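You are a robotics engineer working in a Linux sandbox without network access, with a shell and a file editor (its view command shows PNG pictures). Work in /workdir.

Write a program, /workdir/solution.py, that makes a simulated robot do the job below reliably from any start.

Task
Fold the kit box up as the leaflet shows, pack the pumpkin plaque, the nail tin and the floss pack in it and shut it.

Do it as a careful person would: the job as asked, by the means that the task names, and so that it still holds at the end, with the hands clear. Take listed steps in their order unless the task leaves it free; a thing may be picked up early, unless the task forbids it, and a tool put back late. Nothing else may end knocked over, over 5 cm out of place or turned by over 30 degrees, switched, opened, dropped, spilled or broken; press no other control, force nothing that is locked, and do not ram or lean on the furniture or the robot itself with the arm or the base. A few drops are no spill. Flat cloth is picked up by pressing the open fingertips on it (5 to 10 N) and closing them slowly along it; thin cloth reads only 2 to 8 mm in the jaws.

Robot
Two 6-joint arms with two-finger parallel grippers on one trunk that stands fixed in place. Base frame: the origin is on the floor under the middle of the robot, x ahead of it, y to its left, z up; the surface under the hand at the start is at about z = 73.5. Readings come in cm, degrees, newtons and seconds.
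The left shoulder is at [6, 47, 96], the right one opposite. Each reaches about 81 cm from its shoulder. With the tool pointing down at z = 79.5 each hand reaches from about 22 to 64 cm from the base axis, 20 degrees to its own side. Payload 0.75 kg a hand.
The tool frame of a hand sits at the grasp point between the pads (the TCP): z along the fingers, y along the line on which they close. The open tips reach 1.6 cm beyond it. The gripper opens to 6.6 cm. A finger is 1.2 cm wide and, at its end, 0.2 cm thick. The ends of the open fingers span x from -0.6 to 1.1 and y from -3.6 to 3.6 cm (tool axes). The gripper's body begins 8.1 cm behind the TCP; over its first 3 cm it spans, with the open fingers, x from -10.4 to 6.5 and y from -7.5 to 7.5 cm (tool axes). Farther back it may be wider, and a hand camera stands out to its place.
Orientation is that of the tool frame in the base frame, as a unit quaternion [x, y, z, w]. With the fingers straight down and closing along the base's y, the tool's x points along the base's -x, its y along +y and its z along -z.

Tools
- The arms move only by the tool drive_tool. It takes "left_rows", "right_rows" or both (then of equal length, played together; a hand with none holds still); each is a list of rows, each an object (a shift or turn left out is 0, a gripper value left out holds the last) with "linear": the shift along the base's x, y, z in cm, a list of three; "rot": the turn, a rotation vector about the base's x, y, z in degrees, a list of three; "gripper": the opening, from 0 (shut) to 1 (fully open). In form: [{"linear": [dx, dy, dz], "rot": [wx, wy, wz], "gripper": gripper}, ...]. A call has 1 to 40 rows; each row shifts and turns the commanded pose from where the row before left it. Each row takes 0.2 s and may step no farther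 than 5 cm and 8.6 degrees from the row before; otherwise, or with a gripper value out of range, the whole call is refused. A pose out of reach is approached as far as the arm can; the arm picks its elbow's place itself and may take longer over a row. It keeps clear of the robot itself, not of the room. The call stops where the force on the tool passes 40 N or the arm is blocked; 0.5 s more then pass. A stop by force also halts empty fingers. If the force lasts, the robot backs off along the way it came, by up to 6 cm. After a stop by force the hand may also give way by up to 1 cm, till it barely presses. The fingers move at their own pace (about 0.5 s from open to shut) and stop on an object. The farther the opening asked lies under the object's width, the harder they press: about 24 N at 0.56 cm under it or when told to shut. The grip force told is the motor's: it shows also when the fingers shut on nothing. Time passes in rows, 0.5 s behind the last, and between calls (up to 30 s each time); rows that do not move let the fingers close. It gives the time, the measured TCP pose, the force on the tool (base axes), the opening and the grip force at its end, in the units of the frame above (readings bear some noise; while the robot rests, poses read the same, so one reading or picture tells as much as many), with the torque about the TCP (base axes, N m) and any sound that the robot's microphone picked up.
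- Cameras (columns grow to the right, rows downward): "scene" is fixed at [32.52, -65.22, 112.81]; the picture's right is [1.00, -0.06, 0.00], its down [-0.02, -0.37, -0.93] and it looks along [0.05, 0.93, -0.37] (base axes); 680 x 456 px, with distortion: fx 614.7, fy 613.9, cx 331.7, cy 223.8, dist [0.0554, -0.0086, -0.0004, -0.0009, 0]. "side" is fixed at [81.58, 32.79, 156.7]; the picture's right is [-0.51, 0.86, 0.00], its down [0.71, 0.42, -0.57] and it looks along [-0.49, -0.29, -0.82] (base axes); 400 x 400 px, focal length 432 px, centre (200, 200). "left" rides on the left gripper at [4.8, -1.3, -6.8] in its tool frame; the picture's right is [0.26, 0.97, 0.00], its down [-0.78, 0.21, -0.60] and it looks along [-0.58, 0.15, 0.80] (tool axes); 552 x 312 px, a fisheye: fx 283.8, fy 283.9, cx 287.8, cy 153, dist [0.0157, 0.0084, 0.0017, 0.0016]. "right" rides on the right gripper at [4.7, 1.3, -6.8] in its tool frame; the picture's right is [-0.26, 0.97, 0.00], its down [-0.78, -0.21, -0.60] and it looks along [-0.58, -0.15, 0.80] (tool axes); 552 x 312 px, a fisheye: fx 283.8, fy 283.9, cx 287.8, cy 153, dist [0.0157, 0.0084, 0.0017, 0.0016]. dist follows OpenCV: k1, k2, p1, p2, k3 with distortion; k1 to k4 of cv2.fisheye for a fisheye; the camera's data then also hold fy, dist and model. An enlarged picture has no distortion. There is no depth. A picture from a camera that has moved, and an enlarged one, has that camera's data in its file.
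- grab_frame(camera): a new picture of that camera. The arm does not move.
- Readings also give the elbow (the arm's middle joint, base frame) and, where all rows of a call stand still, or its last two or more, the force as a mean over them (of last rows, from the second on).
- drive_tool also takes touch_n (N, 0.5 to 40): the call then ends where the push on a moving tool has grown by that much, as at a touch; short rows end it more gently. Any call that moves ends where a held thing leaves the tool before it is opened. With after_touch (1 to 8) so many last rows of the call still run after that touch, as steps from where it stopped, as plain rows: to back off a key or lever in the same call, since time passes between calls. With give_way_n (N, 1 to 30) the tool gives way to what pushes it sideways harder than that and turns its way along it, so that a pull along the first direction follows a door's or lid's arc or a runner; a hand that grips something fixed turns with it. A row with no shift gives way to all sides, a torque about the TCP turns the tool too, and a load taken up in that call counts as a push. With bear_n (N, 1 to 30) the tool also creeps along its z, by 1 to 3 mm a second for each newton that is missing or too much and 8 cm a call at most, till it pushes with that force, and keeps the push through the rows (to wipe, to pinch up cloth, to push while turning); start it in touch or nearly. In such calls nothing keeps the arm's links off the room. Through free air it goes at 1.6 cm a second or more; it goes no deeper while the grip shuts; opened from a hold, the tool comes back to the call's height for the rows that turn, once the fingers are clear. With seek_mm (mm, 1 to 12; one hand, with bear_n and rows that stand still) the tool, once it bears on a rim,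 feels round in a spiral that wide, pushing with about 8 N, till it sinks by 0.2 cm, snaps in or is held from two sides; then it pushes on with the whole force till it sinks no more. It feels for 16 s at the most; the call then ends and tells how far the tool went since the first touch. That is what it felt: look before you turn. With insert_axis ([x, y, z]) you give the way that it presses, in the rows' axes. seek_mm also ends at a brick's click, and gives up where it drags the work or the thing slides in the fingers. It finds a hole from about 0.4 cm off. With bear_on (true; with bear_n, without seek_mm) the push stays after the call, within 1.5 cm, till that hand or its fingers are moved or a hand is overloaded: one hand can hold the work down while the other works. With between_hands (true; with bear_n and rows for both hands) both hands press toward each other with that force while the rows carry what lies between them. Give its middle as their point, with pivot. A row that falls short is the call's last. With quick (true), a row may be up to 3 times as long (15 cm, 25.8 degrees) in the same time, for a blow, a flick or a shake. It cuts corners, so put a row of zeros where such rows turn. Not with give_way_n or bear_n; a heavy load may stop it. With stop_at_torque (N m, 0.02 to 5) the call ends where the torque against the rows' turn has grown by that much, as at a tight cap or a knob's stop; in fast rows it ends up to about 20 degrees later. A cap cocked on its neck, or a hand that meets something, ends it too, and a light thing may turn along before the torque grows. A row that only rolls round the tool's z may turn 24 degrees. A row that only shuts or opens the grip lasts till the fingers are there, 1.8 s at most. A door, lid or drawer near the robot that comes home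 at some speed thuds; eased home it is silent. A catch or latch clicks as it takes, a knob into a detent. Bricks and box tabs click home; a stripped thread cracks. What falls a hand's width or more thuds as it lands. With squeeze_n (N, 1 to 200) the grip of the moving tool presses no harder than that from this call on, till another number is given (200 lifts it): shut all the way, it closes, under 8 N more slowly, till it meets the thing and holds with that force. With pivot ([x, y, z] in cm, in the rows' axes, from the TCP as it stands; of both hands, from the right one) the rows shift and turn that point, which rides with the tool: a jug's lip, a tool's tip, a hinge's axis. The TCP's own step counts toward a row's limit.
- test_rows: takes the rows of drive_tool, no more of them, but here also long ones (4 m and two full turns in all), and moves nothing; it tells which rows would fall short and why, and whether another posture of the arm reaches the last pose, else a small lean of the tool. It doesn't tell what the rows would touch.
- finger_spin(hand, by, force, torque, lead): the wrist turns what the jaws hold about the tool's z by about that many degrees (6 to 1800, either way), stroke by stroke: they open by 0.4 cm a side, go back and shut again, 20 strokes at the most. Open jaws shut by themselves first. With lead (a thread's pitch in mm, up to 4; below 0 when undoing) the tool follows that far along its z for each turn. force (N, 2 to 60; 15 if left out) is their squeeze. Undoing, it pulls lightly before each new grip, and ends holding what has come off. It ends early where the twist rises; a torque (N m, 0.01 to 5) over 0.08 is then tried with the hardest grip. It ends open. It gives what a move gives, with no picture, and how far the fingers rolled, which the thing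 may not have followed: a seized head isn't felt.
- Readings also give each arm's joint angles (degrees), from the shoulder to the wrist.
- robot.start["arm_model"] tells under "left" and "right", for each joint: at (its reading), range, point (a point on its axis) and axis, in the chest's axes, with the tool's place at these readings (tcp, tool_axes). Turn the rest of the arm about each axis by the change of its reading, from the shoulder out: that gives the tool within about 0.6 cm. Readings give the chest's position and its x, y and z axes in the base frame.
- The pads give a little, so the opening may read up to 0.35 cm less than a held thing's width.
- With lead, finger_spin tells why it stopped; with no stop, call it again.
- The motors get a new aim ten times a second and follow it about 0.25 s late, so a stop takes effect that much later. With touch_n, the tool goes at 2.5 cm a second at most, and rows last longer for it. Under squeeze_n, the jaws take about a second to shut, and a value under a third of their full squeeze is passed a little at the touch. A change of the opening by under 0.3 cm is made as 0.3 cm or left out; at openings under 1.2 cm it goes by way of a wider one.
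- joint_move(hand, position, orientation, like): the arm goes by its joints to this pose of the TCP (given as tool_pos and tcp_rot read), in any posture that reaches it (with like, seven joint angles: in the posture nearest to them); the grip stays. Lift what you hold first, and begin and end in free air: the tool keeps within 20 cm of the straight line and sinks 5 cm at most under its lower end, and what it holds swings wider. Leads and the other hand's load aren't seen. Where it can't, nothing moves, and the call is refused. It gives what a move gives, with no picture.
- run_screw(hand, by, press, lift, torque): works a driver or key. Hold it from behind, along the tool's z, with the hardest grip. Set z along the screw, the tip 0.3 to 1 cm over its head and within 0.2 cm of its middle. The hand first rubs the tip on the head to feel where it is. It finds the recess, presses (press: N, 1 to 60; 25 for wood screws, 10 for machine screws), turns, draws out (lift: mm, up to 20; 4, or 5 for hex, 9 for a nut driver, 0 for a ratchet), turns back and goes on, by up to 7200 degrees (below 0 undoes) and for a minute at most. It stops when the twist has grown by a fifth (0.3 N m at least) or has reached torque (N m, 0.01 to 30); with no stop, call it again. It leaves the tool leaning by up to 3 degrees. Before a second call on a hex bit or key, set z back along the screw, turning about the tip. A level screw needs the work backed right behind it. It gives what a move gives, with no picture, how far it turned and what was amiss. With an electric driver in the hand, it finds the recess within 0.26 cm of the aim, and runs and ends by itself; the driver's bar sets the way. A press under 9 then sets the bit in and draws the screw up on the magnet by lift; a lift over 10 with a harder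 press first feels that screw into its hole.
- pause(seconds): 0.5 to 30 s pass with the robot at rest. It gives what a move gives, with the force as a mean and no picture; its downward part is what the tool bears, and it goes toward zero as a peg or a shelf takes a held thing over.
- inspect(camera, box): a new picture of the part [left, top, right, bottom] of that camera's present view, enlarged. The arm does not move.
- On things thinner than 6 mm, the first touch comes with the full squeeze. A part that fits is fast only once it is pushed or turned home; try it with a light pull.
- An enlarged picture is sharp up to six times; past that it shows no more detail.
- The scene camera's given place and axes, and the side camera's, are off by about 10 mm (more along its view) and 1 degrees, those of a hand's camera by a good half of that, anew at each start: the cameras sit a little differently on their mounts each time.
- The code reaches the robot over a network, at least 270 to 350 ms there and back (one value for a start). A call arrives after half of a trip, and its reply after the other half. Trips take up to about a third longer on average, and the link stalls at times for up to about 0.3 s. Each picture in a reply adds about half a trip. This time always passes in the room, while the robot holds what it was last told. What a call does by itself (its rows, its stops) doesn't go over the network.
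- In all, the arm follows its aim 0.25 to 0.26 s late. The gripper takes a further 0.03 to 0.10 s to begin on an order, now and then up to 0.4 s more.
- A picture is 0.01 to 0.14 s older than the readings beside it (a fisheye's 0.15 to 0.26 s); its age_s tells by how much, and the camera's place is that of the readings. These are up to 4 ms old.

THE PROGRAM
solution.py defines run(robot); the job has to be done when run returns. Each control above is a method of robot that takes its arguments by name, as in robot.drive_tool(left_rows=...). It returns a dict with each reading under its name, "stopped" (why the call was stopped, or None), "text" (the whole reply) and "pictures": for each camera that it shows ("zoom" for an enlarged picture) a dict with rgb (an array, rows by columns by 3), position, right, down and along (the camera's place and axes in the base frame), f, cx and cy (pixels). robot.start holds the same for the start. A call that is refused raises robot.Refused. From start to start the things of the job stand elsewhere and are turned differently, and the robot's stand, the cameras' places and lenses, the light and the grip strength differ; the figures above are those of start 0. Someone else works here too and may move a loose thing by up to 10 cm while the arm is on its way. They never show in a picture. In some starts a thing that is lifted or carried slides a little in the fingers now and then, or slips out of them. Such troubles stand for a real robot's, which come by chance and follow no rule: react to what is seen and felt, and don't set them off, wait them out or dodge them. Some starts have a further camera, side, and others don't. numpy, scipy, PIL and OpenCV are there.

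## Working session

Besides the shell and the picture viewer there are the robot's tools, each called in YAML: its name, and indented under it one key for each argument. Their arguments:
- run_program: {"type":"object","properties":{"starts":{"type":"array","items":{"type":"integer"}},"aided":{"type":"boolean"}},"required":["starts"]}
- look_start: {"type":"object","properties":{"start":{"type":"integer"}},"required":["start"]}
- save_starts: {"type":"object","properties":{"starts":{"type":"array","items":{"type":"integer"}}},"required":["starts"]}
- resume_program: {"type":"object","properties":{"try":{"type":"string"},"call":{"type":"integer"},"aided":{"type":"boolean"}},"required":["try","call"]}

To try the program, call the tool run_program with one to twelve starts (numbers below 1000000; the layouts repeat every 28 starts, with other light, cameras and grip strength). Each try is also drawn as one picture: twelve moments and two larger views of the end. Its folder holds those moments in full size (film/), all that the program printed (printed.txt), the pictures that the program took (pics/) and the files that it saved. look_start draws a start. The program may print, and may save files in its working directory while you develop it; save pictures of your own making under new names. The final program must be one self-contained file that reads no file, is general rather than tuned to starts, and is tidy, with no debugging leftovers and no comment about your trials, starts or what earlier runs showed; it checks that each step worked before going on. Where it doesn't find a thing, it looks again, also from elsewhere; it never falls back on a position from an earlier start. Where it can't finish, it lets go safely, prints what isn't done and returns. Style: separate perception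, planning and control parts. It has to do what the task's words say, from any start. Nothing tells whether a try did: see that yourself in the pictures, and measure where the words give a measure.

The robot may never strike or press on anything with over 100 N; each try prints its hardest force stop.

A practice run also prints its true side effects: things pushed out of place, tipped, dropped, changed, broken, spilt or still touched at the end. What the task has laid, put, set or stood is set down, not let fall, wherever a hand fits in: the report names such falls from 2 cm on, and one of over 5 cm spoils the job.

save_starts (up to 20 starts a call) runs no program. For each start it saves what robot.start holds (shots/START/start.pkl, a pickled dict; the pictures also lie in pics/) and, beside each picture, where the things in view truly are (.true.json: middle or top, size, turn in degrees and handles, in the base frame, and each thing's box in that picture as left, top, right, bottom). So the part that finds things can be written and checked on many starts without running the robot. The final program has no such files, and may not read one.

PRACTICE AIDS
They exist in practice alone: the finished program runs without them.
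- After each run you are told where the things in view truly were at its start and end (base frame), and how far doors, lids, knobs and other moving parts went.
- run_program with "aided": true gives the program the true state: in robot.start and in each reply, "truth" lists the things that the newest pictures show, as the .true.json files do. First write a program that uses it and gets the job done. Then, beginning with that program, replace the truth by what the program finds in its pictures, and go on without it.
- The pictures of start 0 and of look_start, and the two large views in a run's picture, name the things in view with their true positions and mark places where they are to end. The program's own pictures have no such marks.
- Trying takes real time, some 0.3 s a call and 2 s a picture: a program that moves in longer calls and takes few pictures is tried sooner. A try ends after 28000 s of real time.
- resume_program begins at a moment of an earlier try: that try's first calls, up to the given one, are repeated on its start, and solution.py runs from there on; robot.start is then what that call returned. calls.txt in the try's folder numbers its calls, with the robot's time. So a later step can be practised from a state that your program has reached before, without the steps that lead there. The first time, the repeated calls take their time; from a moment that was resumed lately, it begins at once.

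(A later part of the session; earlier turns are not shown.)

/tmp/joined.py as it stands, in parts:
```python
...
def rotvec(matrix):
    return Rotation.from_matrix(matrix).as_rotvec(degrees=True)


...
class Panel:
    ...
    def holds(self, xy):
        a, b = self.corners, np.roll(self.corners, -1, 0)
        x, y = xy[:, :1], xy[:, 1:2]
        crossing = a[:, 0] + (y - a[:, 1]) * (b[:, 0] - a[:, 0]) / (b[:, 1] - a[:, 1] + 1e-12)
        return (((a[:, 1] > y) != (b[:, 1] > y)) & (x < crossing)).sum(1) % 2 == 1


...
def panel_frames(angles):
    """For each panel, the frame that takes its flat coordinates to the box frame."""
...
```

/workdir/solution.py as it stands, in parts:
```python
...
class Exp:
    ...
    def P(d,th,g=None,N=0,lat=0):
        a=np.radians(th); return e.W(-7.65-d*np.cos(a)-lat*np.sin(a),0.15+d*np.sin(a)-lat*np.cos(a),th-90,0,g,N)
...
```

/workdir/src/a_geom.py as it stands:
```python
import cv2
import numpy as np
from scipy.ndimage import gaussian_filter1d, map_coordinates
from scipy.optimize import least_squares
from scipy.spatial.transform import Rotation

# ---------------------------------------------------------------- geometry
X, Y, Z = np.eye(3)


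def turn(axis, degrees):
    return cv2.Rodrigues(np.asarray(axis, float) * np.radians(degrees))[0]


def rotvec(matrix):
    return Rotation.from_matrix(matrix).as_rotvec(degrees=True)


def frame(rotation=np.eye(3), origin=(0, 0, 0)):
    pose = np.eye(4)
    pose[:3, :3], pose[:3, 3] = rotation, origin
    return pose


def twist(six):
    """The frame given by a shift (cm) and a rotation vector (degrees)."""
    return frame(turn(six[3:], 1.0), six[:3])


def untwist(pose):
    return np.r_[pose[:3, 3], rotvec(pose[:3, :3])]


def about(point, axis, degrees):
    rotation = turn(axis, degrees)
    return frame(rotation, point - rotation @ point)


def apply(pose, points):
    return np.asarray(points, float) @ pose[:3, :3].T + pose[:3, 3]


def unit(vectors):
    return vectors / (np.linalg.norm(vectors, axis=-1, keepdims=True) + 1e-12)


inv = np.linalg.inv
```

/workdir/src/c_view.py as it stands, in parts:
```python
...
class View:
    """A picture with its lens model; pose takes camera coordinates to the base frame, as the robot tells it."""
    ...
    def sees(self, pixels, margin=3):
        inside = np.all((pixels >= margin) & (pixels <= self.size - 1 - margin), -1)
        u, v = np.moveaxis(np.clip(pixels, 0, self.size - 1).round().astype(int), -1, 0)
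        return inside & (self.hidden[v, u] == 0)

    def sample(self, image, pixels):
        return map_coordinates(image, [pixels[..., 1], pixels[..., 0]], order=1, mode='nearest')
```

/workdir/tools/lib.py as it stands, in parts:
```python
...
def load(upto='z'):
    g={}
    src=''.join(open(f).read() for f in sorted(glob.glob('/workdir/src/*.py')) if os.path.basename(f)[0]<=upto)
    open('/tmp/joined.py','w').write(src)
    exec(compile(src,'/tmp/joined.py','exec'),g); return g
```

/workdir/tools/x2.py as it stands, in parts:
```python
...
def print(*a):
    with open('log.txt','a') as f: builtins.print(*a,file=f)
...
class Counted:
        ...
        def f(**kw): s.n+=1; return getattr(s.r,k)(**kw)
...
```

View /workdir/pics/m.png

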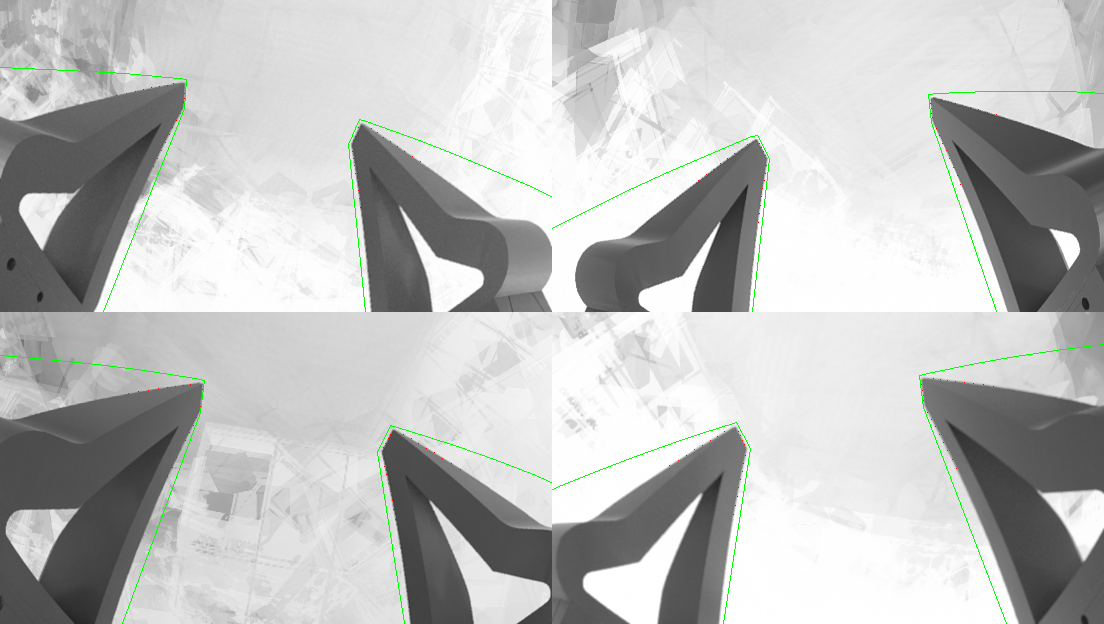

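```bash
cd /workdir
cat > src/d_fit.py <<'E'


# ---------------------------------------------------------------- perception: fitting the box to a picture
def card_colour(rgb):
    """About 0 for grey, white and green, 0.1 to 0.25 for the card."""
    return (rgb[..., 0] - rgb[..., 2]) / (rgb.sum(-1) + 40)


def first_hit(eye, points, frames):
    """Where the ray from the eye through each point first meets card (1 at the point), per panel."""
    hits = np.full((len(PANELS), len(points)), np.inf)
    for row, (name, panel) in zip(hits, PANELS.items()):
        back = inv(frames[name])
        start = apply(back, eye)
        way = apply(back, points) - start
        t = (np.sign(start[2]) * HALF_CARD - start[2]) / (way[:, 2] + 1e-9)
        met = (t > 0) & panel.holds(start[:2] + t[:, None] * way[:, :2])
        row[met] = t[met]
    return hits


class Rims:
    """The rims of the card's faces that a camera (pose in the box frame) should see, as points in its picture."""

    def __init__(self, view, camera, angles, only=None):
        frames, eye = panel_frames(angles), camera[:3, 3]
        keep = np.ones(len(EDGE_OWNER), bool) if only is None else np.isin(EDGE_OWNER, only)
        owner = EDGE_OWNER[keep]
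        poses = np.array(list(frames.values()))[owner]
        normal, face = np.einsum('nij,nj->ni', poses[:, :3, :3], EDGE_NORMAL[keep]), poses[:, :3, 2]
        middle = np.einsum('nij,nj->ni', poses[:, :3, :3], EDGE_POINT[keep]) + poses[:, :3, 3]
        sight = unit(eye - middle)
        facing = np.sum(face * sight, 1)
        points = middle + np.sign(facing)[:, None] * HALF_CARD * face
        pixels, along, out = (view.pixels(apply(inv(camera), points + 0.02 * d))
                              for d in (0, np.cross(face, normal), normal))
        across = unit((along - pixels) @ [[0, 1], [-1, 0]])
        across *= np.sign(np.sum((out - pixels) * across, 1))[:, None]
        keep = view.sees(pixels) & (np.abs(facing) > 0.12)
        hits = first_hit(eye, points[keep], frames)
        hits[owner[keep], np.arange(keep.sum())] = np.inf
        keep[keep] = hits.min(0, initial=np.inf) > 0.99
        self.view, self.owner, self.points = view, owner[keep], points[keep]
        self.pixels, self.across = pixels[keep], across[keep]
        backed = first_hit(eye, (points + 0.15 * normal)[keep], frames).min(0, initial=np.inf) < np.inf
        self.either_way = backed & (np.sum(normal * sight, 1)[keep] < 0.2)

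    def measure(self, reach, blur):
        """How far (pixels) from each point the picture has a fitting edge, and its contrast."""
        steps = np.arange(-reach - 4, reach + 4.1, 0.5)
        pixels = self.pixels[:, None] + self.across[:, None] * steps[:, None]
        rgb = gaussian_filter1d(self.view.sample(pixels), 2 * blur, axis=1)
        slope, inner = -np.gradient(rgb, axis=1)[:, 8:-8] * 5 * blur, rgb[:, 4:-12]
        fall = slope[..., 0]
        contrast = np.where(self.either_way[:, None], np.abs(fall), np.maximum(fall, fall - slope[..., 2]))
        contrast = contrast / (inner[..., 0] + 30) * (card_colour(inner) > 0.035) * self.view.sees(pixels[:, 8:-8])
        steps, rows = steps[8:-8], np.arange(len(pixels))
        peak = (contrast >= np.roll(contrast, 1, 1)) & (contrast >= np.roll(contrast, -1, 1))
        merit = peak * np.sqrt(np.maximum(contrast, 0)) * (1 - 0.6 * (steps / (reach + 1)) ** 2)
        best = merit[:, 1:-1].argmax(1) + 1
        a, b, c = (contrast[rows, best + i] for i in (-1, 0, 1))
        return steps[best] + 0.5 * np.clip(0.5 * (a - c) / (a - 2 * b + c - 1e-9), -1, 1), b * peak[rows, best]


def moved_by(hinge):
    """Numbers of the panels that turn with this hinge."""
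    names = [hinge]
    for name, panel in PANELS.items():
        if panel.parent in names:
            names.append(name)
    return [list(PANELS).index(name) for name in names]


def search_angle(view, camera, angles, hinge, low, high):
    """The angle of one hinge at which the picture shows most of its panels' rims."""
    def merit(angle):
        offset, contrast = Rims(view, camera, {**angles, hinge: angle}, moved_by(hinge)).measure(3, 1.0)
        return np.sum(np.minimum(contrast / 0.15, 1) * np.exp(-(offset / 2.5) ** 2) - 0.3)
    return max(np.arange(low, high + 0.1, 2.0), key=merit)


def fit_rims(view, camera, angles, slack, reach):
    """Move the box and its hinges till the rims lie on the picture's edges.

    slack holds the standard deviations: under 'box' those of the box's twist, under 'camera' those of
    the camera's, else of hinge angles. Gives the two twists, the angles, their covariance, the share
    of the rims that was found and their number.
    """
    hinges = [name for name in slack if name in PANELS]
    prior = 1 / np.r_[slack['box'], slack['camera'], [slack[name] for name in hinges]] ** 2
    x, reaches = np.zeros(len(prior)), [r for r in (40, 30, 20, 14, 9, 6, 4, 3, 2.5) if r <= reach]
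    for reach in reaches + [2.5]:
        now = {**angles, **{name: angles.get(name, 0) + d for name, d in zip(hinges, x[12:])}}
        lens = inv(twist(x[:6])) @ camera @ twist(x[6:12])
        rims, frames = Rims(view, lens, now), panel_frames(now)
        offset, contrast = rims.measure(reach, max(0.8, reach / 12))
        local = apply(inv(lens), rims.points)
        pull = np.stack([np.sum((view.pixels(local + 1e-3 * e) - rims.pixels) * rims.across, 1) for e in np.eye(3)], 1) * 1e3
        pull_box = pull @ lens[:3, :3].T
        columns = [pull_box, np.radians(np.cross(rims.points, pull_box)), -pull, -np.radians(np.cross(local, pull))]
        for name in hinges:
            axis, point = frames[name][:3, :3] @ PANELS[name].axis, apply(frames[name], PANELS[name].hinge)
            columns.append(np.radians(np.cross(rims.points - point, pull_box) @ axis * np.isin(rims.owner, moved_by(name)))[:, None])
        jacobian, scale, step = np.hstack(columns), max(0.7, reach / 5), 0 * x
        for _ in range(6):
            miss = offset - jacobian @ step
            weight = np.clip(contrast / 0.15, 0, 1) * (contrast > 0.04) / (1 + (miss / scale) ** 2) / (2 * scale) ** 2
            information = jacobian.T @ (jacobian * weight[:, None]) + np.diag(prior)
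            step = np.linalg.solve(information, jacobian.T @ (weight * offset) - prior * x)
        x = x + step
    found = (np.abs(miss) < 1.5) & (contrast > 0.04)
    now = {**angles, **{name: angles.get(name, 0) + d for name, d in zip(hinges, x[12:])}}
    return Fit(x[:6], x[6:12], now, inv(information), found.sum() / max(len(found), 1), int(found.sum()))


Fit = namedtuple('Fit', 'box camera angles covariance share count')


def on_table(view, camera, xs, ys, height):
    """The picture as it falls on a level plane: colours over the grid xs by ys, and where it is seen."""
    grid = np.stack(np.meshgrid(xs, ys, [height], indexing='ij'), -1)[:, :, 0]
    local = apply(inv(camera), grid)
    pixels = view.pixels(local)
    return view.sample(pixels), view.sees(pixels) & (local[..., 2] > 1)


def find_blank(views):
    """The flat blank's pose, to a centimetre or two, from (view, camera pose) pairs; and the share of it that showed."""
    xs, ys = np.arange(-15.0, 100), np.arange(-45.0, 85)
    votes = np.zeros((len(xs), len(ys)), np.float32)
    for view, camera in views:
        rgb, seen = on_table(view, camera, xs, ys, TABLE + 2 * HALF_CARD)
        votes += seen * np.where((card_colour(rgb) > 0.06) & (rgb[..., 0] > 1.04 * rgb[..., 1]), 1, -1)
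    grid = np.stack(np.meshgrid(*[np.arange(-36.0, 37)] * 2, indexing='ij'), -1).reshape(-1, 2)
    best = (-np.inf, None)
    for yaw in range(-180, 180, 3):
        flat = grid @ turn(Z, yaw)[:2, :2]
        shape = np.any([p.holds(flat) for p in PANELS.values()], 0).reshape(73, 73).astype(np.float32)
        ring = cv2.dilate(shape, np.ones((5, 5))) - shape
        score = cv2.matchTemplate(np.clip(votes, -1, 1), shape - 0.5 * ring, cv2.TM_CCORR) / shape.sum()
        i, j = np.unravel_index(score.argmax(), score.shape)
        if score[i, j] > best[0]:
            best = (score[i, j], lying(xs[i + 36], ys[j + 36], yaw))
    return best[1], best[0]


def lying(x, y, yaw):
    """The frame of the box when it lies on the table there."""
    return frame(turn(Z, yaw), (x, y, TABLE + HALF_CARD))


def place_of(pose):
    return np.array([pose[0, 3], pose[1, 3], np.degrees(np.arctan2(pose[1, 0], pose[0, 0]))])
E
python3 - <<'E'
s=open('/workdir/src/a_geom.py').read()
s=s.replace("import cv2\n","from collections import namedtuple\n\nimport cv2\n").replace("from scipy.ndimage import gaussian_filter1d, map_coordinates","from scipy.ndimage import gaussian_filter1d").replace("X, Y, Z = np.eye(3)\n","X, Y, Z = np.eye(3)\nTABLE = 73.5\n")
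open('/workdir/src/a_geom.py','w').write(s)
s=open('/workdir/src/c_view.py').read()
a=s.index("    def sample(")
s=s[:a]+'''    def sample(self, pixels):
        if pixels.size == 0:
            return np.zeros(pixels.shape[:-1] + (3,), np.float32)
        return cv2.remap(self.rgb, pixels.astype(np.float32), None, cv2.INTER_LINEAR, borderMode=cv2.BORDER_REPLICATE)

    def hide(self, points, margin=5):
        """Leave out the part of the picture that the hull of these points (camera coordinates) covers."""
        hull = cv2.convexHull(self.pixels(points).round().astype(np.int32))
        cv2.fillConvexPoly(self.hidden, hull, 1)
        cv2.polylines(self.hidden, [hull], True, 1, 2 * margin)
'''
open('/workdir/src/c_view.py','w').write(s)
E
cat > src/e_arm.py <<'E'


# ---------------------------------------------------------------- the arms' geometry
# An arm is 'left' or 'right'. Its hand's pose is that of the frame between the fingers' ends, with the tool's axes.
SIGN = {'left': -1, 'right': 1}
UPPER_ARM, UPPER_BEND, FOREARM, WRIST_TO_TCP = 30.59, 11.23, 30.0, 20.0
ENDS = frame(origin=(0.36, 0, 1.41))
OPEN, FINGER_HALF_WIDTH = 6.6, 0.48
JOINT_RANGE = np.array([[-175, -104, 2, -175, 0, -175], [175, 70, 178, 175, 126, 175]])


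def shoulder(side):
    return np.array([6.0, -47.0 * SIGN[side], 96.0])


def links(side, q):
    """Axes of the six joints, a point on each, and the hand's pose."""
    s, top = SIGN[side], shoulder(side)
    swing = turn(Z, s * q[0])
    forearm = swing @ turn(Y, q[1] + q[2])
    rolled = forearm @ turn(Z, s * q[3])
    hand = rolled @ turn(Y, q[4]) @ turn(Z, s * q[5])
    elbow = top + swing @ turn(Y, q[1] + UPPER_BEND)[:, 2] * UPPER_ARM
    wrist = elbow + forearm[:, 2] * FOREARM
    axes = np.array([s * Z, swing[:, 1], swing[:, 1], s * forearm[:, 2], rolled[:, 1], s * hand[:, 2]])
    return axes, np.array([top, top, elbow, wrist, wrist, wrist]), frame(hand, wrist + hand[:, 2] * WRIST_TO_TCP) @ ENDS


def joint_angles(side, hand):
    """The joints for a pose of the hand; beyond reach, those of the stretched arm."""
    s = SIGN[side]
    wrist = apply(hand @ inv(ENDS), -WRIST_TO_TCP * Z) - shoulder(side)
    span = np.linalg.norm(wrist)
    rise, drop = (np.degrees(np.arccos(np.clip((a * a + span * span - b * b) / (2 * a * span), -1, 1)))
                  for a, b in ((UPPER_ARM, FOREARM), (FOREARM, UPPER_ARM)))
    swing, slant = np.degrees([np.arctan2(wrist[1], wrist[0]), np.arctan2(np.hypot(*wrist[:2]), wrist[2])])
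    rest = (turn(Z, swing) @ turn(Y, slant + drop)).T @ hand[:3, :3]
    roll, bend, spin = np.degrees([np.arctan2(rest[1, 2], rest[0, 2]), np.arccos(np.clip(rest[2, 2], -1, 1)),
                                   np.arctan2(rest[2, 1], -rest[2, 0])])
    return np.array([s * swing, slant - rise - UPPER_BEND, rise + drop + UPPER_BEND, s * roll, bend, s * spin])


def weight_levers(q):
    """How far out the elbow's and the shoulder's load hangs, for 1 at about half a metre."""
    forearm = np.sin(np.radians(q[1] + q[2]))
    return np.array([(UPPER_ARM * np.sin(np.radians(q[1] + UPPER_BEND)) + FOREARM * forearm) / 50, forearm])


def downward(yaw=0.0, lean=0.0, toward=0.0):
    """The hand's axes: fingers down and closing along y turned by yaw, then leant with the wrist toward that heading."""
    return turn(turn(Z, toward)[:, 1], lean) @ turn(Z, yaw) @ np.diag([-1.0, 1, -1])


def finger_hull(sign, opening):
    depth = np.linspace(0, 8.5, 7)[:, None]
    edges = [((-0.5, 0, 0), (-0.36, 0.06, -1)), ((0.5, 0, 0), (0.25, 0.06, -1)),
             ((-0.5, 0.2, 0), (-0.36, 0.5, -1)), ((0.5, 0.2, 0), (0.25, 0.5, -1))]
    return (np.vstack([start + depth * way for start, way in edges]) + Y * opening / 2) * (1, sign, 1)


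def finger_outline():
    """Points on the open fingers' outline near their ends, as the hand's camera sees it, and its direction there."""
    depth, across = np.linspace(0.3, 2.5, 8)[:, None], np.linspace(-0.3, 0.3, 4)[:, None]
    far, near = np.array([-0.35, 0.095, -1]), np.array([0.197, 0.45, -1])
    points = np.vstack([depth * far - 0.485 * X, across * X, depth * near + (0.485, 0.2, 0)]) + 3.26 * Y
    ways = np.vstack([0 * depth - far, 0 * across + X, 0 * depth + near])
    return np.vstack([points, points * (1, -1, 1)]), np.vstack([ways, ways * (-1, 1, -1)])


# ---------------------------------------------------------------- perception: calibrating an arm and its camera
class Calibration:
    """Errors of the joints' readings (6), the camera's mount (6), the arm's stand (3) and its sag (2)."""
    SPREAD = np.array([1, 1, 1, 2.5, 2, 2] + [0.7] * 3 + [0.6] * 3 + [0.3, 0.3, 0.3] + [0.4, 0.4])

    def __init__(self, side, lens, errors=None):
        self.side, self.nominal_lens = side, lens
        self.errors = np.zeros(17) if errors is None else errors
        self.lens, self.stand = lens @ twist(self.errors[6:12]), frame(origin=self.errors[12:15])

    def offsets(self, q):
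        return self.errors[:6] + np.r_[0, self.errors[15:] * weight_levers(q), 0, 0, 0]

    def hand(self, q):
        """The hand's true pose at these readings."""
        return self.stand @ links(self.side, q + self.offsets(q))[2]

    def readings(self, hand):
        q = joint_angles(self.side, inv(self.stand) @ hand)
        return q - self.offsets(q)

    def joints_of(self, view):
        return joint_angles(self.side, view.pose @ inv(self.nominal_lens))

    def camera(self, view):
        return self.hand(self.joints_of(view)) @ self.lens

    def finger_pixels(self, view):
        points, ways = finger_outline()
        pixels, ahead = (view.pixels(apply(inv(self.lens), p)) for p in (points, points + 0.01 * ways))
        return pixels, unit(ahead - pixels) @ [[0, 1], [-1, 0]]

    def finger_edges(self, view, reach):
        """Where the picture goes from dark finger to bright ground near each point of the outline."""
        pixels, across = self.finger_pixels(view)
        steps = np.arange(-reach, reach + 0.1, 0.25)
        slope = gaussian_filter1d(view.sample(pixels[:, None] + across[:, None] * steps[:, None]).mean(-1), 3, order=1)
        return pixels + across * steps[slope.argmax(1)][:, None]

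    def refined(self, sightings, box, box_slack, fingers=None):
        """The calibration and the box's pose that explain the sightings (joints, camera in the box frame, covariance).

        fingers is a view of the open fingers against a bright ground. Also gives each sighting's misfit.
        """
        roots = [np.linalg.cholesky(inv(covariance + np.diag([0.06] * 3 + [0.12] * 3) ** 2)).T for *_, covariance in sightings]

        def unpack(x):
            return Calibration(self.side, self.nominal_lens, x[:17]), box @ lying(*x[17:]) @ inv(lying(0, 0, 0))

        def misses(x, edges):
            trial, pose = unpack(x)
            parts = [root @ untwist(inv(pose @ camera) @ trial.hand(q) @ trial.lens)
                     for (q, camera, _), root in zip(sightings, roots)]
            if edges is not None:
                pixels, across = trial.finger_pixels(fingers)
                parts.append(np.sum((pixels - edges) * across, 1) / 0.7)
            return np.concatenate(parts + [x / np.r_[self.SPREAD, box_slack]])

        x = np.r_[self.errors, 0, 0, 0]
        for reach in (None, None, None) if fingers is None else (None, 14, 14, 10, 6, 4, 3):
            edges = reach and unpack(x)[0].finger_edges(fingers, reach)
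            miss = misses(x, edges)
            jacobian = np.stack([misses(x + 1e-4 * e, edges) - miss for e in np.eye(20)], 1) * 1e4
            step = 0 * x
            for robust in (np.inf, 8, 4, 3, 2):
                weight = 1 / (1 + ((miss + jacobian @ step) / robust) ** 2)
                weight[-20:] = 1
                step = -np.linalg.solve(jacobian.T @ (jacobian * weight[:, None]), jacobian.T @ (weight * miss))
            x = x + step
        return *unpack(x), np.linalg.norm(misses(x, None)[:-20].reshape(-1, 6), axis=1)
E
cat > tools/f6.py <<'E'
import sys,time; sys.path.insert(0,'/workdir/tools'); import lib; globals().update(lib.load('e'))
import pickle,copy
np.set_printoptions(precision=2,suppress=True,linewidth=200)
for st in(12,16,21):
    t,L=pickle.load(open(f'/workdir/runs/011_start{st}/d.pkl','rb'))
    for h in('left','right'):
        D=[r for tag,_,r in L if 'pic' in r and tag.startswith(h)][::2]; r=D[0]; t0=time.time()
        cal=Calibration(h,inv(frame(Rotation.from_quat(r[h+'_tcp_rot']).as_matrix(),r[h+'_tool_pos'])@ENDS)@View(r['pic']).pose)
        V=[View(r['pic']) for r in D]
        for v in V:
            for s in(-1,1): v.hide(apply(inv(cal.lens),finger_hull(s,6.6)),25)
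        if h=='left': box,sh=find_blank([(v,cal.camera(v)) for v in V[:3]]); print('coarse',place_of(box),sh,t['centre'],t['yaw'],time.time()-t0)
        S=[]
        for v in V:
            cam=inv(box)@cal.camera(v); f=fit_rims(v,cam,{},dict(box=[1e-3]*6,camera=[1.5]*3+[4]*3),40)
            S.append((cal.joints_of(v),cam@twist(f.camera),f.covariance[6:12,6:12])); 
            cal,box,m=cal.refined(S,box,[3,3,5] if h=='left' else [.01]*3)
        fv=copy.copy(V[0]); fv.rgb=np.percentile([v.rgb for v in V],85,axis=0).astype(np.float32)
        cal,box,m=cal.refined(S,box,[3,3,5] if h=='left' else [.01]*3,fv); p,a=cal.finger_pixels(fv)
        print(st,h,place_of(box),cal.errors.round(1),m.round(1),f.share,((cal.finger_edges(fv,3)-p)*a).sum(1).std(),time.time()-t0)
E
python3 tools/f6.py
```

```text
coarse [ 39.   8. -21.] 0.9257246 [38.3, 6.6, 73.6] -11.0 0.8279976844787598
12 left [ 37.68   5.97 -12.53] [ 0.  -0.3  0.5  3.7 -0.6  0.5  0.9  0.5 -0.9  0.3  0.  -0.  -0.  -0.  -0.3 -0.1  0.1] [4.4 2.9 2.5 4.5 1.8 1.2 2.7 1.8] 0.9957805907172996 1.2361735314981543 2.04311466217041
12 right [ 37.69   5.98 -12.53] [ 0.2 -0.3  0.5 -0.5 -2.3 -0.9 -0.1 -0.2 -1.9 -0.4 -1.  -0.2 -1.3  0.1 -0.6  0.3  0.1] [3.7 3.9 6.8 2.3 3.6 4.6 3.1 2.1] 1.0 1.2246810809244526 1.2753534317016602
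coarse [35. 11.  6.] 0.79773754 [35.7, 11.0, 73.6] 5.0 0.7681610584259033
16 left [35.53 11.68  4.11] [-0.  -0.1  0.4 -1.1  0.  -2.6 -0.3  0.7 -0.6  0.2  0.5 -1.2  0.  -0.  -0.8  0.1  0.1] [2.2 3.5 2.4 3.6 2.5 2.1 3.4 4.6] 1.0 1.3167194082155969 1.9314994812011719
16 right [35.53 11.68  4.11] [-0.6  1.7 -1.5  1.8 -1.2 -1.3  0.3  1.1 -1.5 -0.1 -0.   0.6 -0.8  0.6 -0.4  0.  -0.2] [3.2 4.9 4.  2.5 7.7 3.6 2.9 5.3] 0.9954545454545455 1.5500882031226162 1.2942192554473877
coarse [ 37.   7. -15.] 0.6201269 [35.6, 8.0, 73.6] -15.0 0.806361198425293
21 left [ 34.47   7.74 -14.55] [ 0.   0.1 -0.3  0.5  1.9  2.6  0.5 -0.3 -0.7 -0.1 -0.8  1.5  0.   0.  -0.4 -0.   0.4] [4.4 1.6 1.9 2.  1.5 3.7 2.4 2.9] 1.0 1.6620770138468233 2.0104269981384277
21 right [ 34.47   7.74 -14.55] [ 0.2  0.6  0.1  0.8  0.6 -0.6  0.7  0.4 -1.6 -0.2 -1.1 -0.  -0.3 -0.3 -0.6 -0.2 -0. ] [1.2 2.6 1.4 3.3 2.3 1.9 1.9 2.3] 0.9920318725099602 1.5192000361904234 1.214585542678833
```

```bash
cd /workdir && sed -i 's/return pixels, unit(ahead - pixels) @ \[\[0, 1\], \[-1, 0\]\]/return pixels, unit(ahead - pixels) @ [[0, -1], [1, 0]]/' src/e_arm.py && python3 tools/f6.py
```

```text
coarse [ 39.   8. -21.] 0.9257246 [38.3, 6.6, 73.6] -11.0 0.9272096157073975
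12 left [ 37.52   5.85 -12.27] [-0.  -0.4  0.6  3.8 -0.7  0.9  0.7  0.2 -0.7  0.2  0.   0.2  0.   0.  -0.  -0.   0.1] [2.1 1.2 0.8 1.2 1.2 2.8 1.5 1.3] 0.9957805907172996 0.15296547813027264 2.2454607486724854
12 right [ 37.53   5.85 -12.26] [ 0.1 -1.3  1.4 -0.4 -2.7 -1.8 -0.1 -0.4 -1.1 -0.  -1.1  0.3 -1.4 -0.2 -0.3  0.3  0.3] [2.6 2.9 6.9 2.  2.4 2.3 2.8 1.9] 1.0 0.15360257159190108 1.1986675262451172
coarse [35. 11.  6.] 0.79773754 [35.7, 11.0, 73.6] 5.0 0.8354661464691162
16 left [35.71 11.4   4.95] [ 0.   0.1 -0.1 -1.   0.1  0.1 -0.1  0.3  0.2  0.3 -0.6  0.3 -0.  -0.   0.   0.2  0.1] [2.6 1.7 0.9 1.4 1.8 2.5 1.9 3.5] 1.0 0.18697844126937146 1.9391014575958252
16 right [35.71 11.4   4.95] [-0.2 -0.1 -0.5  1.8 -0.9 -1.4  0.2  0.4 -0.3  0.1  0.3  0.4 -0.2  0.1 -0.1  0.1 -0. ] [1.4 1.4 1.6 1.6 2.3 0.4 1.9 2.4] 0.9954545454545455 0.16723860200202756 1.2329025268554688
coarse [ 37.   7. -15.] 0.6201269 [35.6, 8.0, 73.6] -15.0 0.785038948059082
21 left [ 34.65   7.92 -15.17] [ 0.  -0.2  0.1  0.6  2.2 -0.   0.4 -0.5 -0.2 -0.1  0.2 -0.2  0.  -0.  -0.1  0.1  0. ] [1.7 1.9 1.5 1.8 1.6 1.7 1.6 1.8] 1.0 0.1666536453234407 1.9200148582458496
21 right [ 34.65   7.92 -15.17] [-0.2 -0.  -0.   0.9  1.   0.   0.6 -0.2 -0.6  0.1 -0.7 -0.2 -0.5 -0.2 -0.1 -0.  -0. ] [1.1 1.9 0.9 3.1 1.6 2.  0.9 2.8] 0.9920318725099602 0.11709371246909138 1.2883803844451904
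```

```bash
cd /workdir && cat > tools/f7.py <<'E'
import sys; sys.path.insert(0,'/workdir/tools'); import lib; globals().update(lib.load('e'))
import pickle
np.set_printoptions(precision=2,suppress=True,linewidth=200)
for st in(12,16,21):
    t,L=pickle.load(open(f'/workdir/runs/011_start{st}/d.pkl','rb'))
    if st==12: print(L[5][1])
    for h in('left','right'):
        Q=[];C=[]
        for tag,cmd,r in L:
            if not tag.startswith(h): continue
            c=cmd[h] if isinstance(cmd,dict) else cmd
            Q.append(joint_angles(h,frame(Rotation.from_quat(r[h+'_tcp_rot']).as_matrix(),r[h+'_tool_pos'])@ENDS)); C.append(joint_angles(h,frame(c[1],c[0])@ENDS))
        Q=np.array(Q);C=np.array(C); d=np.diff(C,axis=0); E=(Q-C)[1:]; lev=np.array([weight_levers(q) for q in Q[1:]]); o=''
        for j in range(6):
            m=np.abs(d[:,j])>[.2,1.7,.9,.4,.6,.4][j]; A=np.c_[lev[:,0] if j==1 else lev[:,1] if j==2 else np.ones(len(E)),-np.sign(d[:,j])][m]; x=np.linalg.lstsq(A,E[m,j],rcond=None)[0]; o+=' | %.2f %.2f (%.2f)'%(*x,(A@x-E[m,j]).std())
        print(st,h[0],o)
E
python3 tools/f7.py
```

```text
{'left': (array([34.87,  8.93, 87.7 ]), array([[-0.86,  0.16,  0.49],
       [ 0.2 ,  0.98,  0.03],
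       [-0.48,  0.12, -0.87]])), 'right': (array([ 32., -35., 100.]), array([[-1.,  0.,  0.],
       [ 0.,  1.,  0.],
       [ 0.,  0., -1.]]))}
12 l  | -0.16 -0.12 (0.49) | -0.58 0.54 (0.95) | -0.25 0.01 (1.14) | -0.27 0.49 (0.50) | 2.16 -0.22 (0.30) | 0.22 0.63 (0.27)
12 r  | -0.16 0.10 (0.20) | -0.87 0.44 (0.46) | 0.45 0.38 (0.66) | -0.45 0.38 (0.26) | 2.05 0.38 (0.34) | 0.05 0.33 (0.25)
16 l  | 0.08 -0.36 (0.46) | -0.94 0.36 (0.68) | -0.01 0.45 (0.69) | 0.00 0.60 (0.45) | 2.18 0.07 (0.43) | -0.06 0.11 (0.24)
16 r  | 0.01 0.02 (0.17) | -0.19 0.54 (0.66) | -0.08 0.01 (1.18) | 0.04 0.23 (0.28) | 1.97 0.01 (0.52) | 0.05 0.36 (0.28)
21 l  | 0.06 -0.21 (0.25) | -0.58 0.31 (0.78) | 0.00 0.15 (0.81) | 0.34 0.59 (0.96) | 2.05 0.31 (0.34) | -0.36 -0.14 (0.94)
21 r  | -0.12 0.10 (0.12) | -0.26 0.88 (0.52) | -0.15 0.63 (0.89) | -0.12 0.30 (0.18) | 2.11 0.06 (0.40) | 0.07 0.31 (0.20)
```

```bash
cd /workdir && sed -i 's/frame(c\[1\],c\[0\])/frame(c[1],c[0]-1.6*c[1][:,2])/; /if st==12/d' tools/f7.py && python3 tools/f7.py; sed -n 1,30p tools/an2.py | cut -c1-220
```

```text
12 l  | 0.05 0.08 (0.10) | 1.04 0.56 (0.42) | 0.44 0.20 (0.40) | -0.08 0.24 (0.36) | -0.03 0.10 (0.26) | 0.11 0.49 (0.30)
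12 r  | 0.03 0.07 (0.05) | 1.18 0.93 (0.12) | 0.34 0.61 (0.19) | -0.27 0.26 (0.20) | 0.21 0.44 (0.16) | -0.02 0.30 (0.18)
16 l  | 0.01 0.03 (0.09) | 0.66 0.52 (0.65) | 0.67 0.41 (0.49) | -0.01 0.31 (0.16) | -0.05 0.05 (0.29) | 0.01 0.12 (0.18)
16 r  | -0.02 0.06 (0.12) | 1.23 0.95 (0.12) | 0.37 0.55 (0.17) | 0.04 0.24 (0.31) | 0.11 0.25 (0.22) | 0.03 0.37 (0.29)
21 l  | -0.08 0.02 (0.21) | 1.09 0.84 (0.28) | 0.68 0.50 (0.41) | -0.01 0.21 (0.25) | -0.13 0.31 (0.28) | -0.10 -0.01 (0.30)
21 r  | -0.05 0.08 (0.08) | 1.16 0.96 (0.09) | 0.41 0.56 (0.17) | -0.11 0.28 (0.18) | 0.01 0.38 (0.24) | 0.07 0.33 (0.19)
import sys; sys.path.insert(0,'tools')
from x1 import *
import builtins; print=builtins.print
D=pickle.load(open('runs/016_start0/d.pkl','rb'))
def jac(h,q):
    p,R=fk(h,q); J=np.zeros((6,6))
    for i in range(6):
        d=q.copy(); d[i]+=1e-3; p2,R2=fk(h,d)
        J[:3,i]=((p2-1.6*R2[:,2])-(p-1.6*R[:,2]))/100/np.radians(1e-3); J[3:,i]=Rot.from_matrix(R2@R.T).as_rotvec()/np.radians(1e-3)
    return J
X=[];Y=[]
for h,tag,(pc,Rc),r in D:
    qc=ik(h,pc+1.6*Rc[:,2],Rc); R=Rot.from_quat(r[h+'_tcp_rot']).as_matrix(); tip=np.array(r[h+'_tool_pos'])+1.6*R[:,2]
    q=ik(h,tip,R); F=np.array(r.get(h+'_mean force',r[h+'_ft_force'])); T=np.array(r[h+'_ft_torque'])
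    tau=jac(h,q).T@np.r_[F,T]
    X.append(q-qc-sag(q)); Y.append(tau)
    print(h[0],tag,tip,X[-1],F.round(1),tau)
X=np.array(X);Y=np.array(Y)
for i in range(6):
    A=np.c_[np.radians(X[:,i]),np.ones(len(X))]; k=np.linalg.lstsq(A,Y[:,i],rcond=None)[0]; print(i,k,np.std(A@k-Y[:,i]))
```

```bash
cd /workdir && python3 - <<'E'
s=open('src/e_arm.py').read()
s=s.replace('''"""Errors of the joints' readings (6), the camera's mount (6), the arm's stand (3) and its sag (2)."""
    SPREAD = np.array([1, 1, 1, 2.5, 2, 2] + [0.7] * 3 + [0.6] * 3 + [0.3, 0.3, 0.3] + [0.4, 0.4])

    def __init__(self, side, lens, errors=None):
        self.side, self.nominal_lens = side, lens
        self.errors = np.zeros(17) if errors is None else errors
        self.lens, self.stand = lens @ twist(self.errors[6:12]), frame(origin=self.errors[12:15])
''','''"""Errors of the joints' readings (6), the camera's mount (6), the arm's height (1) and its sag (2).

    The anchor ties the arm's frame to that of the other arm.
    """
    SPREAD = np.array([0.01, 1, 1, 2.5, 2, 2] + [0.7] * 3 + [0.6] * 3 + [0.2, 0.4, 0.4])

    def __init__(self, side, lens, errors=np.zeros(15), anchor=np.eye(4)):
        self.side, self.nominal_lens, self.errors, self.anchor = side, lens, errors, anchor
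        self.lens, self.stand = lens @ twist(errors[6:12]), anchor @ frame(origin=errors[12] * Z)

    def anchored(self, shift):
        return Calibration(self.side, self.nominal_lens, self.errors, shift @ self.anchor)
''').replace("self.errors[15:]","self.errors[13:]").replace("x[:17]), box @ lying(*x[17:]) @ inv(lying(0, 0, 0))","x[:15], self.anchor), box @ frame(turn(Z, x[17]), (*x[15:17], 0))").replace("np.eye(20)","np.eye(18)").replace("[-20:]","[-18:]").replace("[:-20]","[:-18]")
s=s.replace("def refined(self, sightings, box, box_slack, fingers=None):","def refined(self, sightings, box, fingers=None):").replace("np.r_[self.SPREAD, box_slack]","np.r_[self.SPREAD, 5, 5, 10]")
open('src/e_arm.py','w').write(s)
E
cat > src/g_ctrl.py <<'E'


# ---------------------------------------------------------------- control
class Trouble(Exception):
    """A step did not go as planned; the caller may look again and retry."""


# A way point: the hand's pose, the opening asked (cm), and the force (N) that the hand's point 'at' shall exert.
Step = namedtuple('Step', 'pose opening push at', defaults=(None, np.zeros(3), np.zeros(3)))


class Link:
    """The robot, with its newest readings."""

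    def __init__(self, robot):
        self.robot, self.readings = robot, robot.start

    def call(self, tool, **arguments):
        try:
            self.readings = getattr(self.robot, tool)(**arguments)
        except self.robot.Refused as refusal:
            raise Trouble(f'{tool} was refused: {refusal}') from None
        return self.readings

    def picture(self, camera):
        return View(self.robot.grab_frame(camera=camera)['pictures'][camera])


class Arm:
    """Drives one hand to true poses, making up for calibration, sag, friction and the joints' softness."""
    STIFFNESS = np.array([0.75, 5, 4, 1, 2, 0.5])
    FRICTION = np.array([0.02, 0.75, 0.38, 0.1, 0.2, 0.1])

    def __init__(self, link, side):
        self.link, self.side = link, side
        self.calibration = Calibration(side, inv(self.told_pose()) @ View(link.robot.start['pictures'][side]).pose)
        self.squeeze = 200
        self.restart(self.told_pose())
        self.resync()

    def reading(self, name):
        return np.array(self.link.readings[f'{self.side}_{name}'], float)

    def told_pose(self):
        return frame(Rotation.from_quat(self.reading('tcp_rot')).as_matrix(), self.reading('tool_pos')) @ ENDS

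    def pose(self):
        return self.calibration.hand(joint_angles(self.side, self.told_pose()))

    def aim(self):
        return self.calibration.hand(self.q)

    def opening(self):
        return float(self.reading('grip_width'))

    def force(self):
        """The force that the world exerts on the hand."""
        return self.reading('mean force' if f'{self.side}_mean force' in self.link.readings else 'ft_force')

    def torque_about(self, point):
        """The world's torque on the hand (N m) about a point given in the hand's frame."""
        lever = self.told_pose()[:3, :3] @ (-ENDS[:3, 3] - point) / 100
        return self.reading('ft_torque') + np.cross(lever, self.reading('ft_force'))

    def restart(self, sent):
        """Go on from where the hand is, with this as the pose that the motors were last given."""
        self.sent, self.q = sent, joint_angles(self.side, self.told_pose())
        self.drag, self.strain, self.push = np.zeros(6), np.zeros(6), np.zeros(3)

    def command(self, q):
        sag = np.r_[0, np.array([1.22, 0.42]) * weight_levers(q), 0, 0.08, 0]
        return links(self.side, q - sag + self.FRICTION * self.drag + self.strain)[2]

    def resync(self):
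        """In free air: give the motors an absolute pose, so that their aim is known exactly."""
        self.restart(self.sent)
        tcp = self.command(self.q) @ inv(ENDS)
        self.link.call('joint_move', hand=self.side, position=tcp[:3, 3].tolist(),
                       orientation=Rotation.from_matrix(tcp[:3, :3]).as_quat().tolist(),
                       like=self.reading('joint angles').tolist())
        self.sent = tcp @ ENDS

    def trim(self):
        """In free air: take what is left of the tracking error into the next rows."""
        self.sent = self.command(joint_angles(self.side, self.told_pose()))

    def row(self, step):
        q = self.calibration.readings(step.pose)
        axes, points, hand = links(self.side, q)
        strain = np.sum(axes * np.cross(apply(hand, step.at) - points, step.push), 1) / 100 / self.STIFFNESS
        self.drag = np.clip(self.drag + (q - self.q + 0.3 * (strain - self.strain)) / 0.06, -1, 1)
        self.q, self.strain, self.push = q, strain, np.asarray(step.push, float)
        before, self.sent = self.sent @ inv(ENDS), self.command(q)
        after = self.sent @ inv(ENDS)
        row = {'linear': (after - before)[:3, 3].tolist(), 'rot': rotvec(after[:3, :3] @ before[:3, :3].T).tolist()}
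        return row if step.opening is None else {**row, 'gripper': float(np.clip(step.opening / OPEN, 0, 1))}

    def move(self, *steps, speed=2.5, spin=6.0, rest=0, squeeze=None):
        """Go straight through the way points (speed in cm and spin in degrees a row), then rest for so many rows."""
        rows = []
        for step in steps:
            start, push = self.aim(), self.push
            swing = rotvec(step.pose[:3, :3] @ start[:3, :3].T)
            first, last = apply(start, step.at), apply(step.pose, step.at)
            count = int(np.ceil(max(np.linalg.norm(last - first) / speed, np.linalg.norm(swing) / spin,
                                    np.linalg.norm(step.push - push) / 8, 0.5) - 0.01))
            for part in np.arange(1, count + 1) / count:
                axes = turn(swing, part) @ start[:3, :3]
                pose = frame(axes, first + part * (last - first) - axes @ step.at)
                rows.append(self.row(step._replace(pose=pose, push=push + part * (step.push - push))))
        self.send(rows + [{'linear': [0, 0, 0]}] * rest, squeeze)

    def send(self, rows, squeeze):
        options = {} if squeeze in (None, self.squeeze) else {'squeeze_n': squeeze}
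        self.squeeze = squeeze or self.squeeze
        for first in range(0, len(rows), 40):
            reply = self.link.call('drive_tool', **{self.side + '_rows': rows[first:first + 40]}, **options)
            short = [reply[key] for key in reply if 'out of reach' in key]
            if reply['stopped'] or short:
                self.restart(self.told_pose())
                if not reply['stopped']:
                    self.trim()
                raise Trouble(f"the {self.side} hand fell short: {reply['stopped'] or short[0]}")

    def travel(self, pose, opening=None, floor=TABLE + 14):
        """Rise to the floor's height, swing over by the joints, and go straight down to the pose."""
        start = self.aim()
        over = [frame(origin=max(floor - p[2, 3], 0) * Z) @ p for p in (start, pose)]
        first, last = (self.calibration.readings(p) for p in over)
        way = [self.calibration.hand(first + part * (last - first)) for part in np.linspace(0, 1, 9)[1:-1]]
        way = [frame(origin=max(floor - p[2, 3], 0) * Z) @ p for p in way]
        self.move(Step(over[0]), *[Step(p, opening) for p in way + [over[1], pose]], speed=3.2, spin=6.5, rest=1, squeeze=200)

    def can_reach(self, pose, margin=2.0):
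        q = self.calibration.readings(pose)
        return bool(np.all(q > JOINT_RANGE[0] + margin) and np.all(q < JOINT_RANGE[1] - margin) and q[2] > 24)

    def viewpoint(self, target, axes, distance, toward=(0, -0.1, 1)):
        """The hand's pose from which its camera sees the target in that direction, so far away."""
        return frame(axes, target - axes @ apply(self.calibration.lens, distance * unit(np.array(toward, float))))

    def look(self, margin=5):
        """A picture with the fingers masked, and the camera's true pose."""
        view = self.link.picture(self.side)
        for sign in (-1, 1):
            view.hide(apply(inv(self.calibration.lens), finger_hull(sign, self.opening())), margin)
        return view, self.calibration.camera(view)
E
cat > src/k_job.py <<'E'


# ---------------------------------------------------------------- the job
class Job:
    def __init__(self, robot):
        self.link = Link(robot)
        self.left, self.right = Arm(self.link, 'left'), Arm(self.link, 'right')
        self.box, self.angles = None, {}

    def park(self, arm):
        arm.travel(frame(downward(), (33, 32 * -SIGN[arm.side], TABLE + 26)), OPEN)

    def find_box(self):
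        views = []
        for y, lean in ((14, 22), (26, 28), (2, 15)):
            self.left.travel(frame(downward(0, lean, 0), (31, y, TABLE + 26)), OPEN)
            views.append(self.left.look(25))
            self.box, share = find_blank(views)
            if share > 0.55:
                return
        raise Trouble('the blank was not found')

    def calibrate(self, arm, target, attitudes):
        """Find the errors of an arm and its camera from pictures of the flat blank; gives the blank's pose as it sees it."""
        box, sightings, views = self.box, [], []
        for index, attitude in enumerate(attitudes):
            pose = arm.viewpoint(apply(box, target), downward(*attitude), 30 if index == 0 else 24, (0, -0.15, 1))
            while not arm.can_reach(pose):
                pose[:3, 3] += unit(shoulder(arm.side) + 20 * X - pose[:3, 3])
            arm.travel(pose, OPEN, floor=TABLE + 10)
            view, camera = arm.look(25)
            camera = inv(box) @ camera
            fit = fit_rims(view, camera, self.angles, {'box': [1e-3] * 6, 'camera': [1.5] * 3 + [4] * 3}, 40 if index < 3 else 20)
            views.append(view)
            if fit.share > 0.75 and fit.count > 80:
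                sightings.append((arm.calibration.joints_of(view), camera @ twist(fit.camera), fit.covariance[6:12, 6:12]))
                arm.calibration, box, _ = arm.calibration.refined(sightings, box)
        if len(sightings) < 4:
            raise Trouble(f'the {arm.side} camera saw too little of the blank')
        views[0].rgb = np.percentile([view.rgb for view in views], 85, axis=0).astype(np.float32)
        arm.calibration, box, misfit = arm.calibration.refined(sightings, box, views[0])
        note('calibrated', arm.side, arm.calibration.errors.round(1), misfit.round(1), place_of(box))
        return box

    def set_up(self):
        self.park(self.right)
        self.find_box()
        self.box = self.calibrate(self.left, (0, 2, 0), [
            (0, 20, 0), (60, 20, 80), (0, 35, 90), (0, 15, -90), (-90, 30, 0), (-90, 30, 180), (-170, 20, 170)])
        self.park(self.left)
        seen = self.calibrate(self.right, (0, -8, 0), [
            (0, 25, -90), (50, 5, -120), (90, 25, -120), (140, 15, 180), (90, 10, 0), (-30, 35, -120)])
        self.right.calibration = self.right.calibration.anchored(self.box @ inv(seen))
        self.park(self.right)

    def observe(self, arm, ranges=None, shift=1.0):
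        """Update the box's pose from a picture, and the angles of the hinges named, each within its range."""
        view, camera = arm.look()
        ranges = ranges or {}
        slack = {'box': [shift, shift, 1e-3, 1e-3, 1e-3, 4 * shift], 'camera': [0.08] * 3 + [0.15] * 3}
        for hinge, (low, high) in ranges.items():
            self.angles[hinge] = search_angle(view, inv(self.box) @ camera, self.angles, hinge, low, high)
            slack[hinge] = 8
        fit = fit_rims(view, inv(self.box) @ camera, self.angles, slack, 20)
        self.box, self.angles = self.box @ twist(fit.box), fit.angles
        note('seen', place_of(self.box), {k: round(self.angles[k], 1) for k in ranges}, round(fit.share, 2), fit.count)
        return fit
E
cat > tools/dev.py <<'E'


# ======== development wrapper
import pickle, base64, builtins, traceback
np.set_printoptions(precision=2, suppress=True, linewidth=200)
DEV = {'n': 0, 'pics': [], 'truth': {}}
def parts():
    o = ''
    for k, t in DEV['truth'].items():
        if k == 'kit box': o = f"[{t['centre'][0]},{t['centre'][1]} {t['yaw']:.0f}" + (f" t{t['tilt']}" if t['tilt'] else '') + o
        elif abs(t.get('now', 0)) > 1.5: o += ' ' + ''.join(w[0] for w in k[8:].split()) + f"={t['now']:.0f}" + ('' if t['n'] >= DEV['n'] - 1 else '?')
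    return o + ']' if o else ''
def note(*a):
    with open('log.txt', 'a') as f: builtins.print(DEV['n'], *[round(float(x), 2) if isinstance(x, (float, np.floating)) else x for x in a], parts(), file=f)
class Counted:
    def __init__(s, r): s.r = r; s.start = r.start; s.Refused = r.Refused
    def __getattr__(s, k):
        def f(**kw):
            r = getattr(s.r, k)(**kw); DEV['n'] += 1
            for t in r.get('truth', []): DEV['truth'][t['name']] = {**t, 'n': DEV['n']}
            for key in r:
                if 'sound' in key or 'heard' in key: note('SOUND', r[key])
            return r
        return f
_look = Arm.look
def look_(self, margin=5):
    v, c = _look(self, margin); j = DEV.get('job')
    with open('views.pkl', 'ab') as f:
        pickle.dump(dict(n=DEV['n'], side=self.side, rgb=v.rgb.astype(np.uint8), hidden=np.packbits(v.hidden), view={k: x for k, x in v.__dict__.items() if k not in ('rgb', 'hidden')}, camera=c, box=j and j.box, angles=j and dict(j.angles), truth=dict(DEV['truth'])), f)
    return v, c
Arm.look = look_
def save(job, tag):
    def arm(a): d = dict(a.__dict__); d.pop('link'); c = d.pop('calibration'); d['cal'] = (c.side, c.nominal_lens, c.errors, c.anchor); return d
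    st = dict(n=DEV['n'], truth=DEV['truth'], left=arm(job.left), right=arm(job.right), job={k: v for k, v in job.__dict__.items() if k not in ('link', 'left', 'right')})
    pickle.dump(st, open(f'state_{tag}.pkl', 'wb')); note('SAVE', tag)
def begin(robot):
    robot = Counted(robot)
    if not STATE:
        job = DEV['job'] = Job(robot); return job
    st = pickle.loads(base64.b64decode(STATE)); job = DEV['job'] = Job.__new__(Job); job.link = Link(robot); job.__dict__.update(st['job']); DEV['n'] = st['n']; DEV['truth'] = st['truth']
    for side in ('left', 'right'):
        a = Arm.__new__(Arm); d = st[side]; a.calibration = Calibration(*d.pop('cal')); a.__dict__.update(d); a.link = job.link; setattr(job, side, a)
    return job
def true_angles(job):
    names = {'front wall': 'front', 'wall top': 'top', 'inner wall': 'inner', 'back wall': 'back', 'lid flap': 'flap', 'left lid wing': 'left wing', 'right lid wing': 'right wing'}
    for k, t in DEV['truth'].items():
        if 'now' in t: job.angles[names.get(k[8:], k[8:])] = t['now']
def st(arm, tag, F=None):
    F = np.eye(4) if F is None else F; p = inv(F) @ arm.pose(); e = inv(F) @ arm.aim()
    note(tag, 'p', p[:3, 3].round(2), 'e', (p - e)[:3, 3].round(1), rotvec(p[:3, :3] @ e[:3, :3].T).round(1), 'F', (F[:3, :3].T @ arm.force()).round(), 'w', arm.opening(), arm.reading('grip_force'))
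def run(robot):
    job = begin(robot)
    try: experiment(job)
    except Exception: note(traceback.format_exc()[-700:])
E
cat > tools/mk.py <<'E'
# mk.py [run tag]: joins src + dev + tools/e.py into solution.py, optionally with a saved state
import sys,glob,base64,pickle
src=''.join(open(f).read() for f in sorted(glob.glob('/workdir/src/*.py')))
state=''
if len(sys.argv)>2:
    f=glob.glob(f'/workdir/runs/{sys.argv[1]}*/state_{sys.argv[2]}.pkl')[0]; state=base64.b64encode(open(f,'rb').read()).decode(); print(f,'call',pickle.load(open(f,'rb'))['n'])
s=src+open('/workdir/tools/dev.py').read()+f'\nSTATE = {state!r}\n'+open('/workdir/tools/e.py').read()
compile(s,'solution.py','exec'); open('/workdir/solution.py','w').write(s)
E
cat > tools/lg <<'E'
#!/bin/bash
# lg [n runs] [grep -v pattern]
for d in $(ls -d /workdir/runs/* | tail -${1:-1}); do echo "== $(basename $d)"; grep -v "${2:-^$}" $d/log.txt | sed 's/np.float64//g; s/\[ */[/g; s/\. /  /g; s/\.\]/]/g; s/  */ /g' | cut -c1-230; done
E
chmod +x tools/lg; cp tools/e.py tools/e_old030.py
cat > tools/e.py <<'E'
def experiment(job):
    job.set_up(); save(job,'cal'); a=job.left
    for (x,y,yaw) in((0,0,0),(-5,5,-90)):
        R=downward(yaw+place_of(job.box)[2],3,0); P=lambda z:frame(R,apply(job.box,(x,y,z+.15)))
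        a.travel(P(1.5),0.5); a.trim(); st(a,'over',job.box)
        for z in np.arange(.8,-1,-.2):
            a.move(Step(P(z)),rest=1)
            if a.force()[2]>4: break
        st(a,'touch',job.box)
    # drag
    for (x,y),goal in(((0,0),(33,20,0)),((0,0),(33,20,15)),((0,-13.3),(33,20,0)),((10.3,7),(33,20,15))):
        R=downward(-90); G=lambda B,z,N=0:Step(B@frame(R,(x,y,z+.15)),4.4 if x else OPEN,-N*Z)
        a.travel(G(job.box,1.5).pose,G(job.box,1.5).opening); a.trim(); a.move(G(job.box,0),G(job.box,0,12),speed=.7,rest=1); st(a,'press',job.box)
        b0=place_of(job.box); a.move(*[G(lying(*(b0+(np.array(goal)-b0)*t)),0,12) for t in np.linspace(0,1,5)[1:]],speed=1,spin=3,rest=1); st(a,'dragged',lying(*goal))
        job.box=lying(*goal); a.move(G(job.box,0),G(job.box,3))
        a.travel(a.viewpoint(apply(job.box,(0,2,0)),downward(0,20,0),30),OPEN); v=a.look(); job.box,_=find_blank([v]); job.observe(a)
E
python3 tools/mk.py
```

```text
(no output)
```

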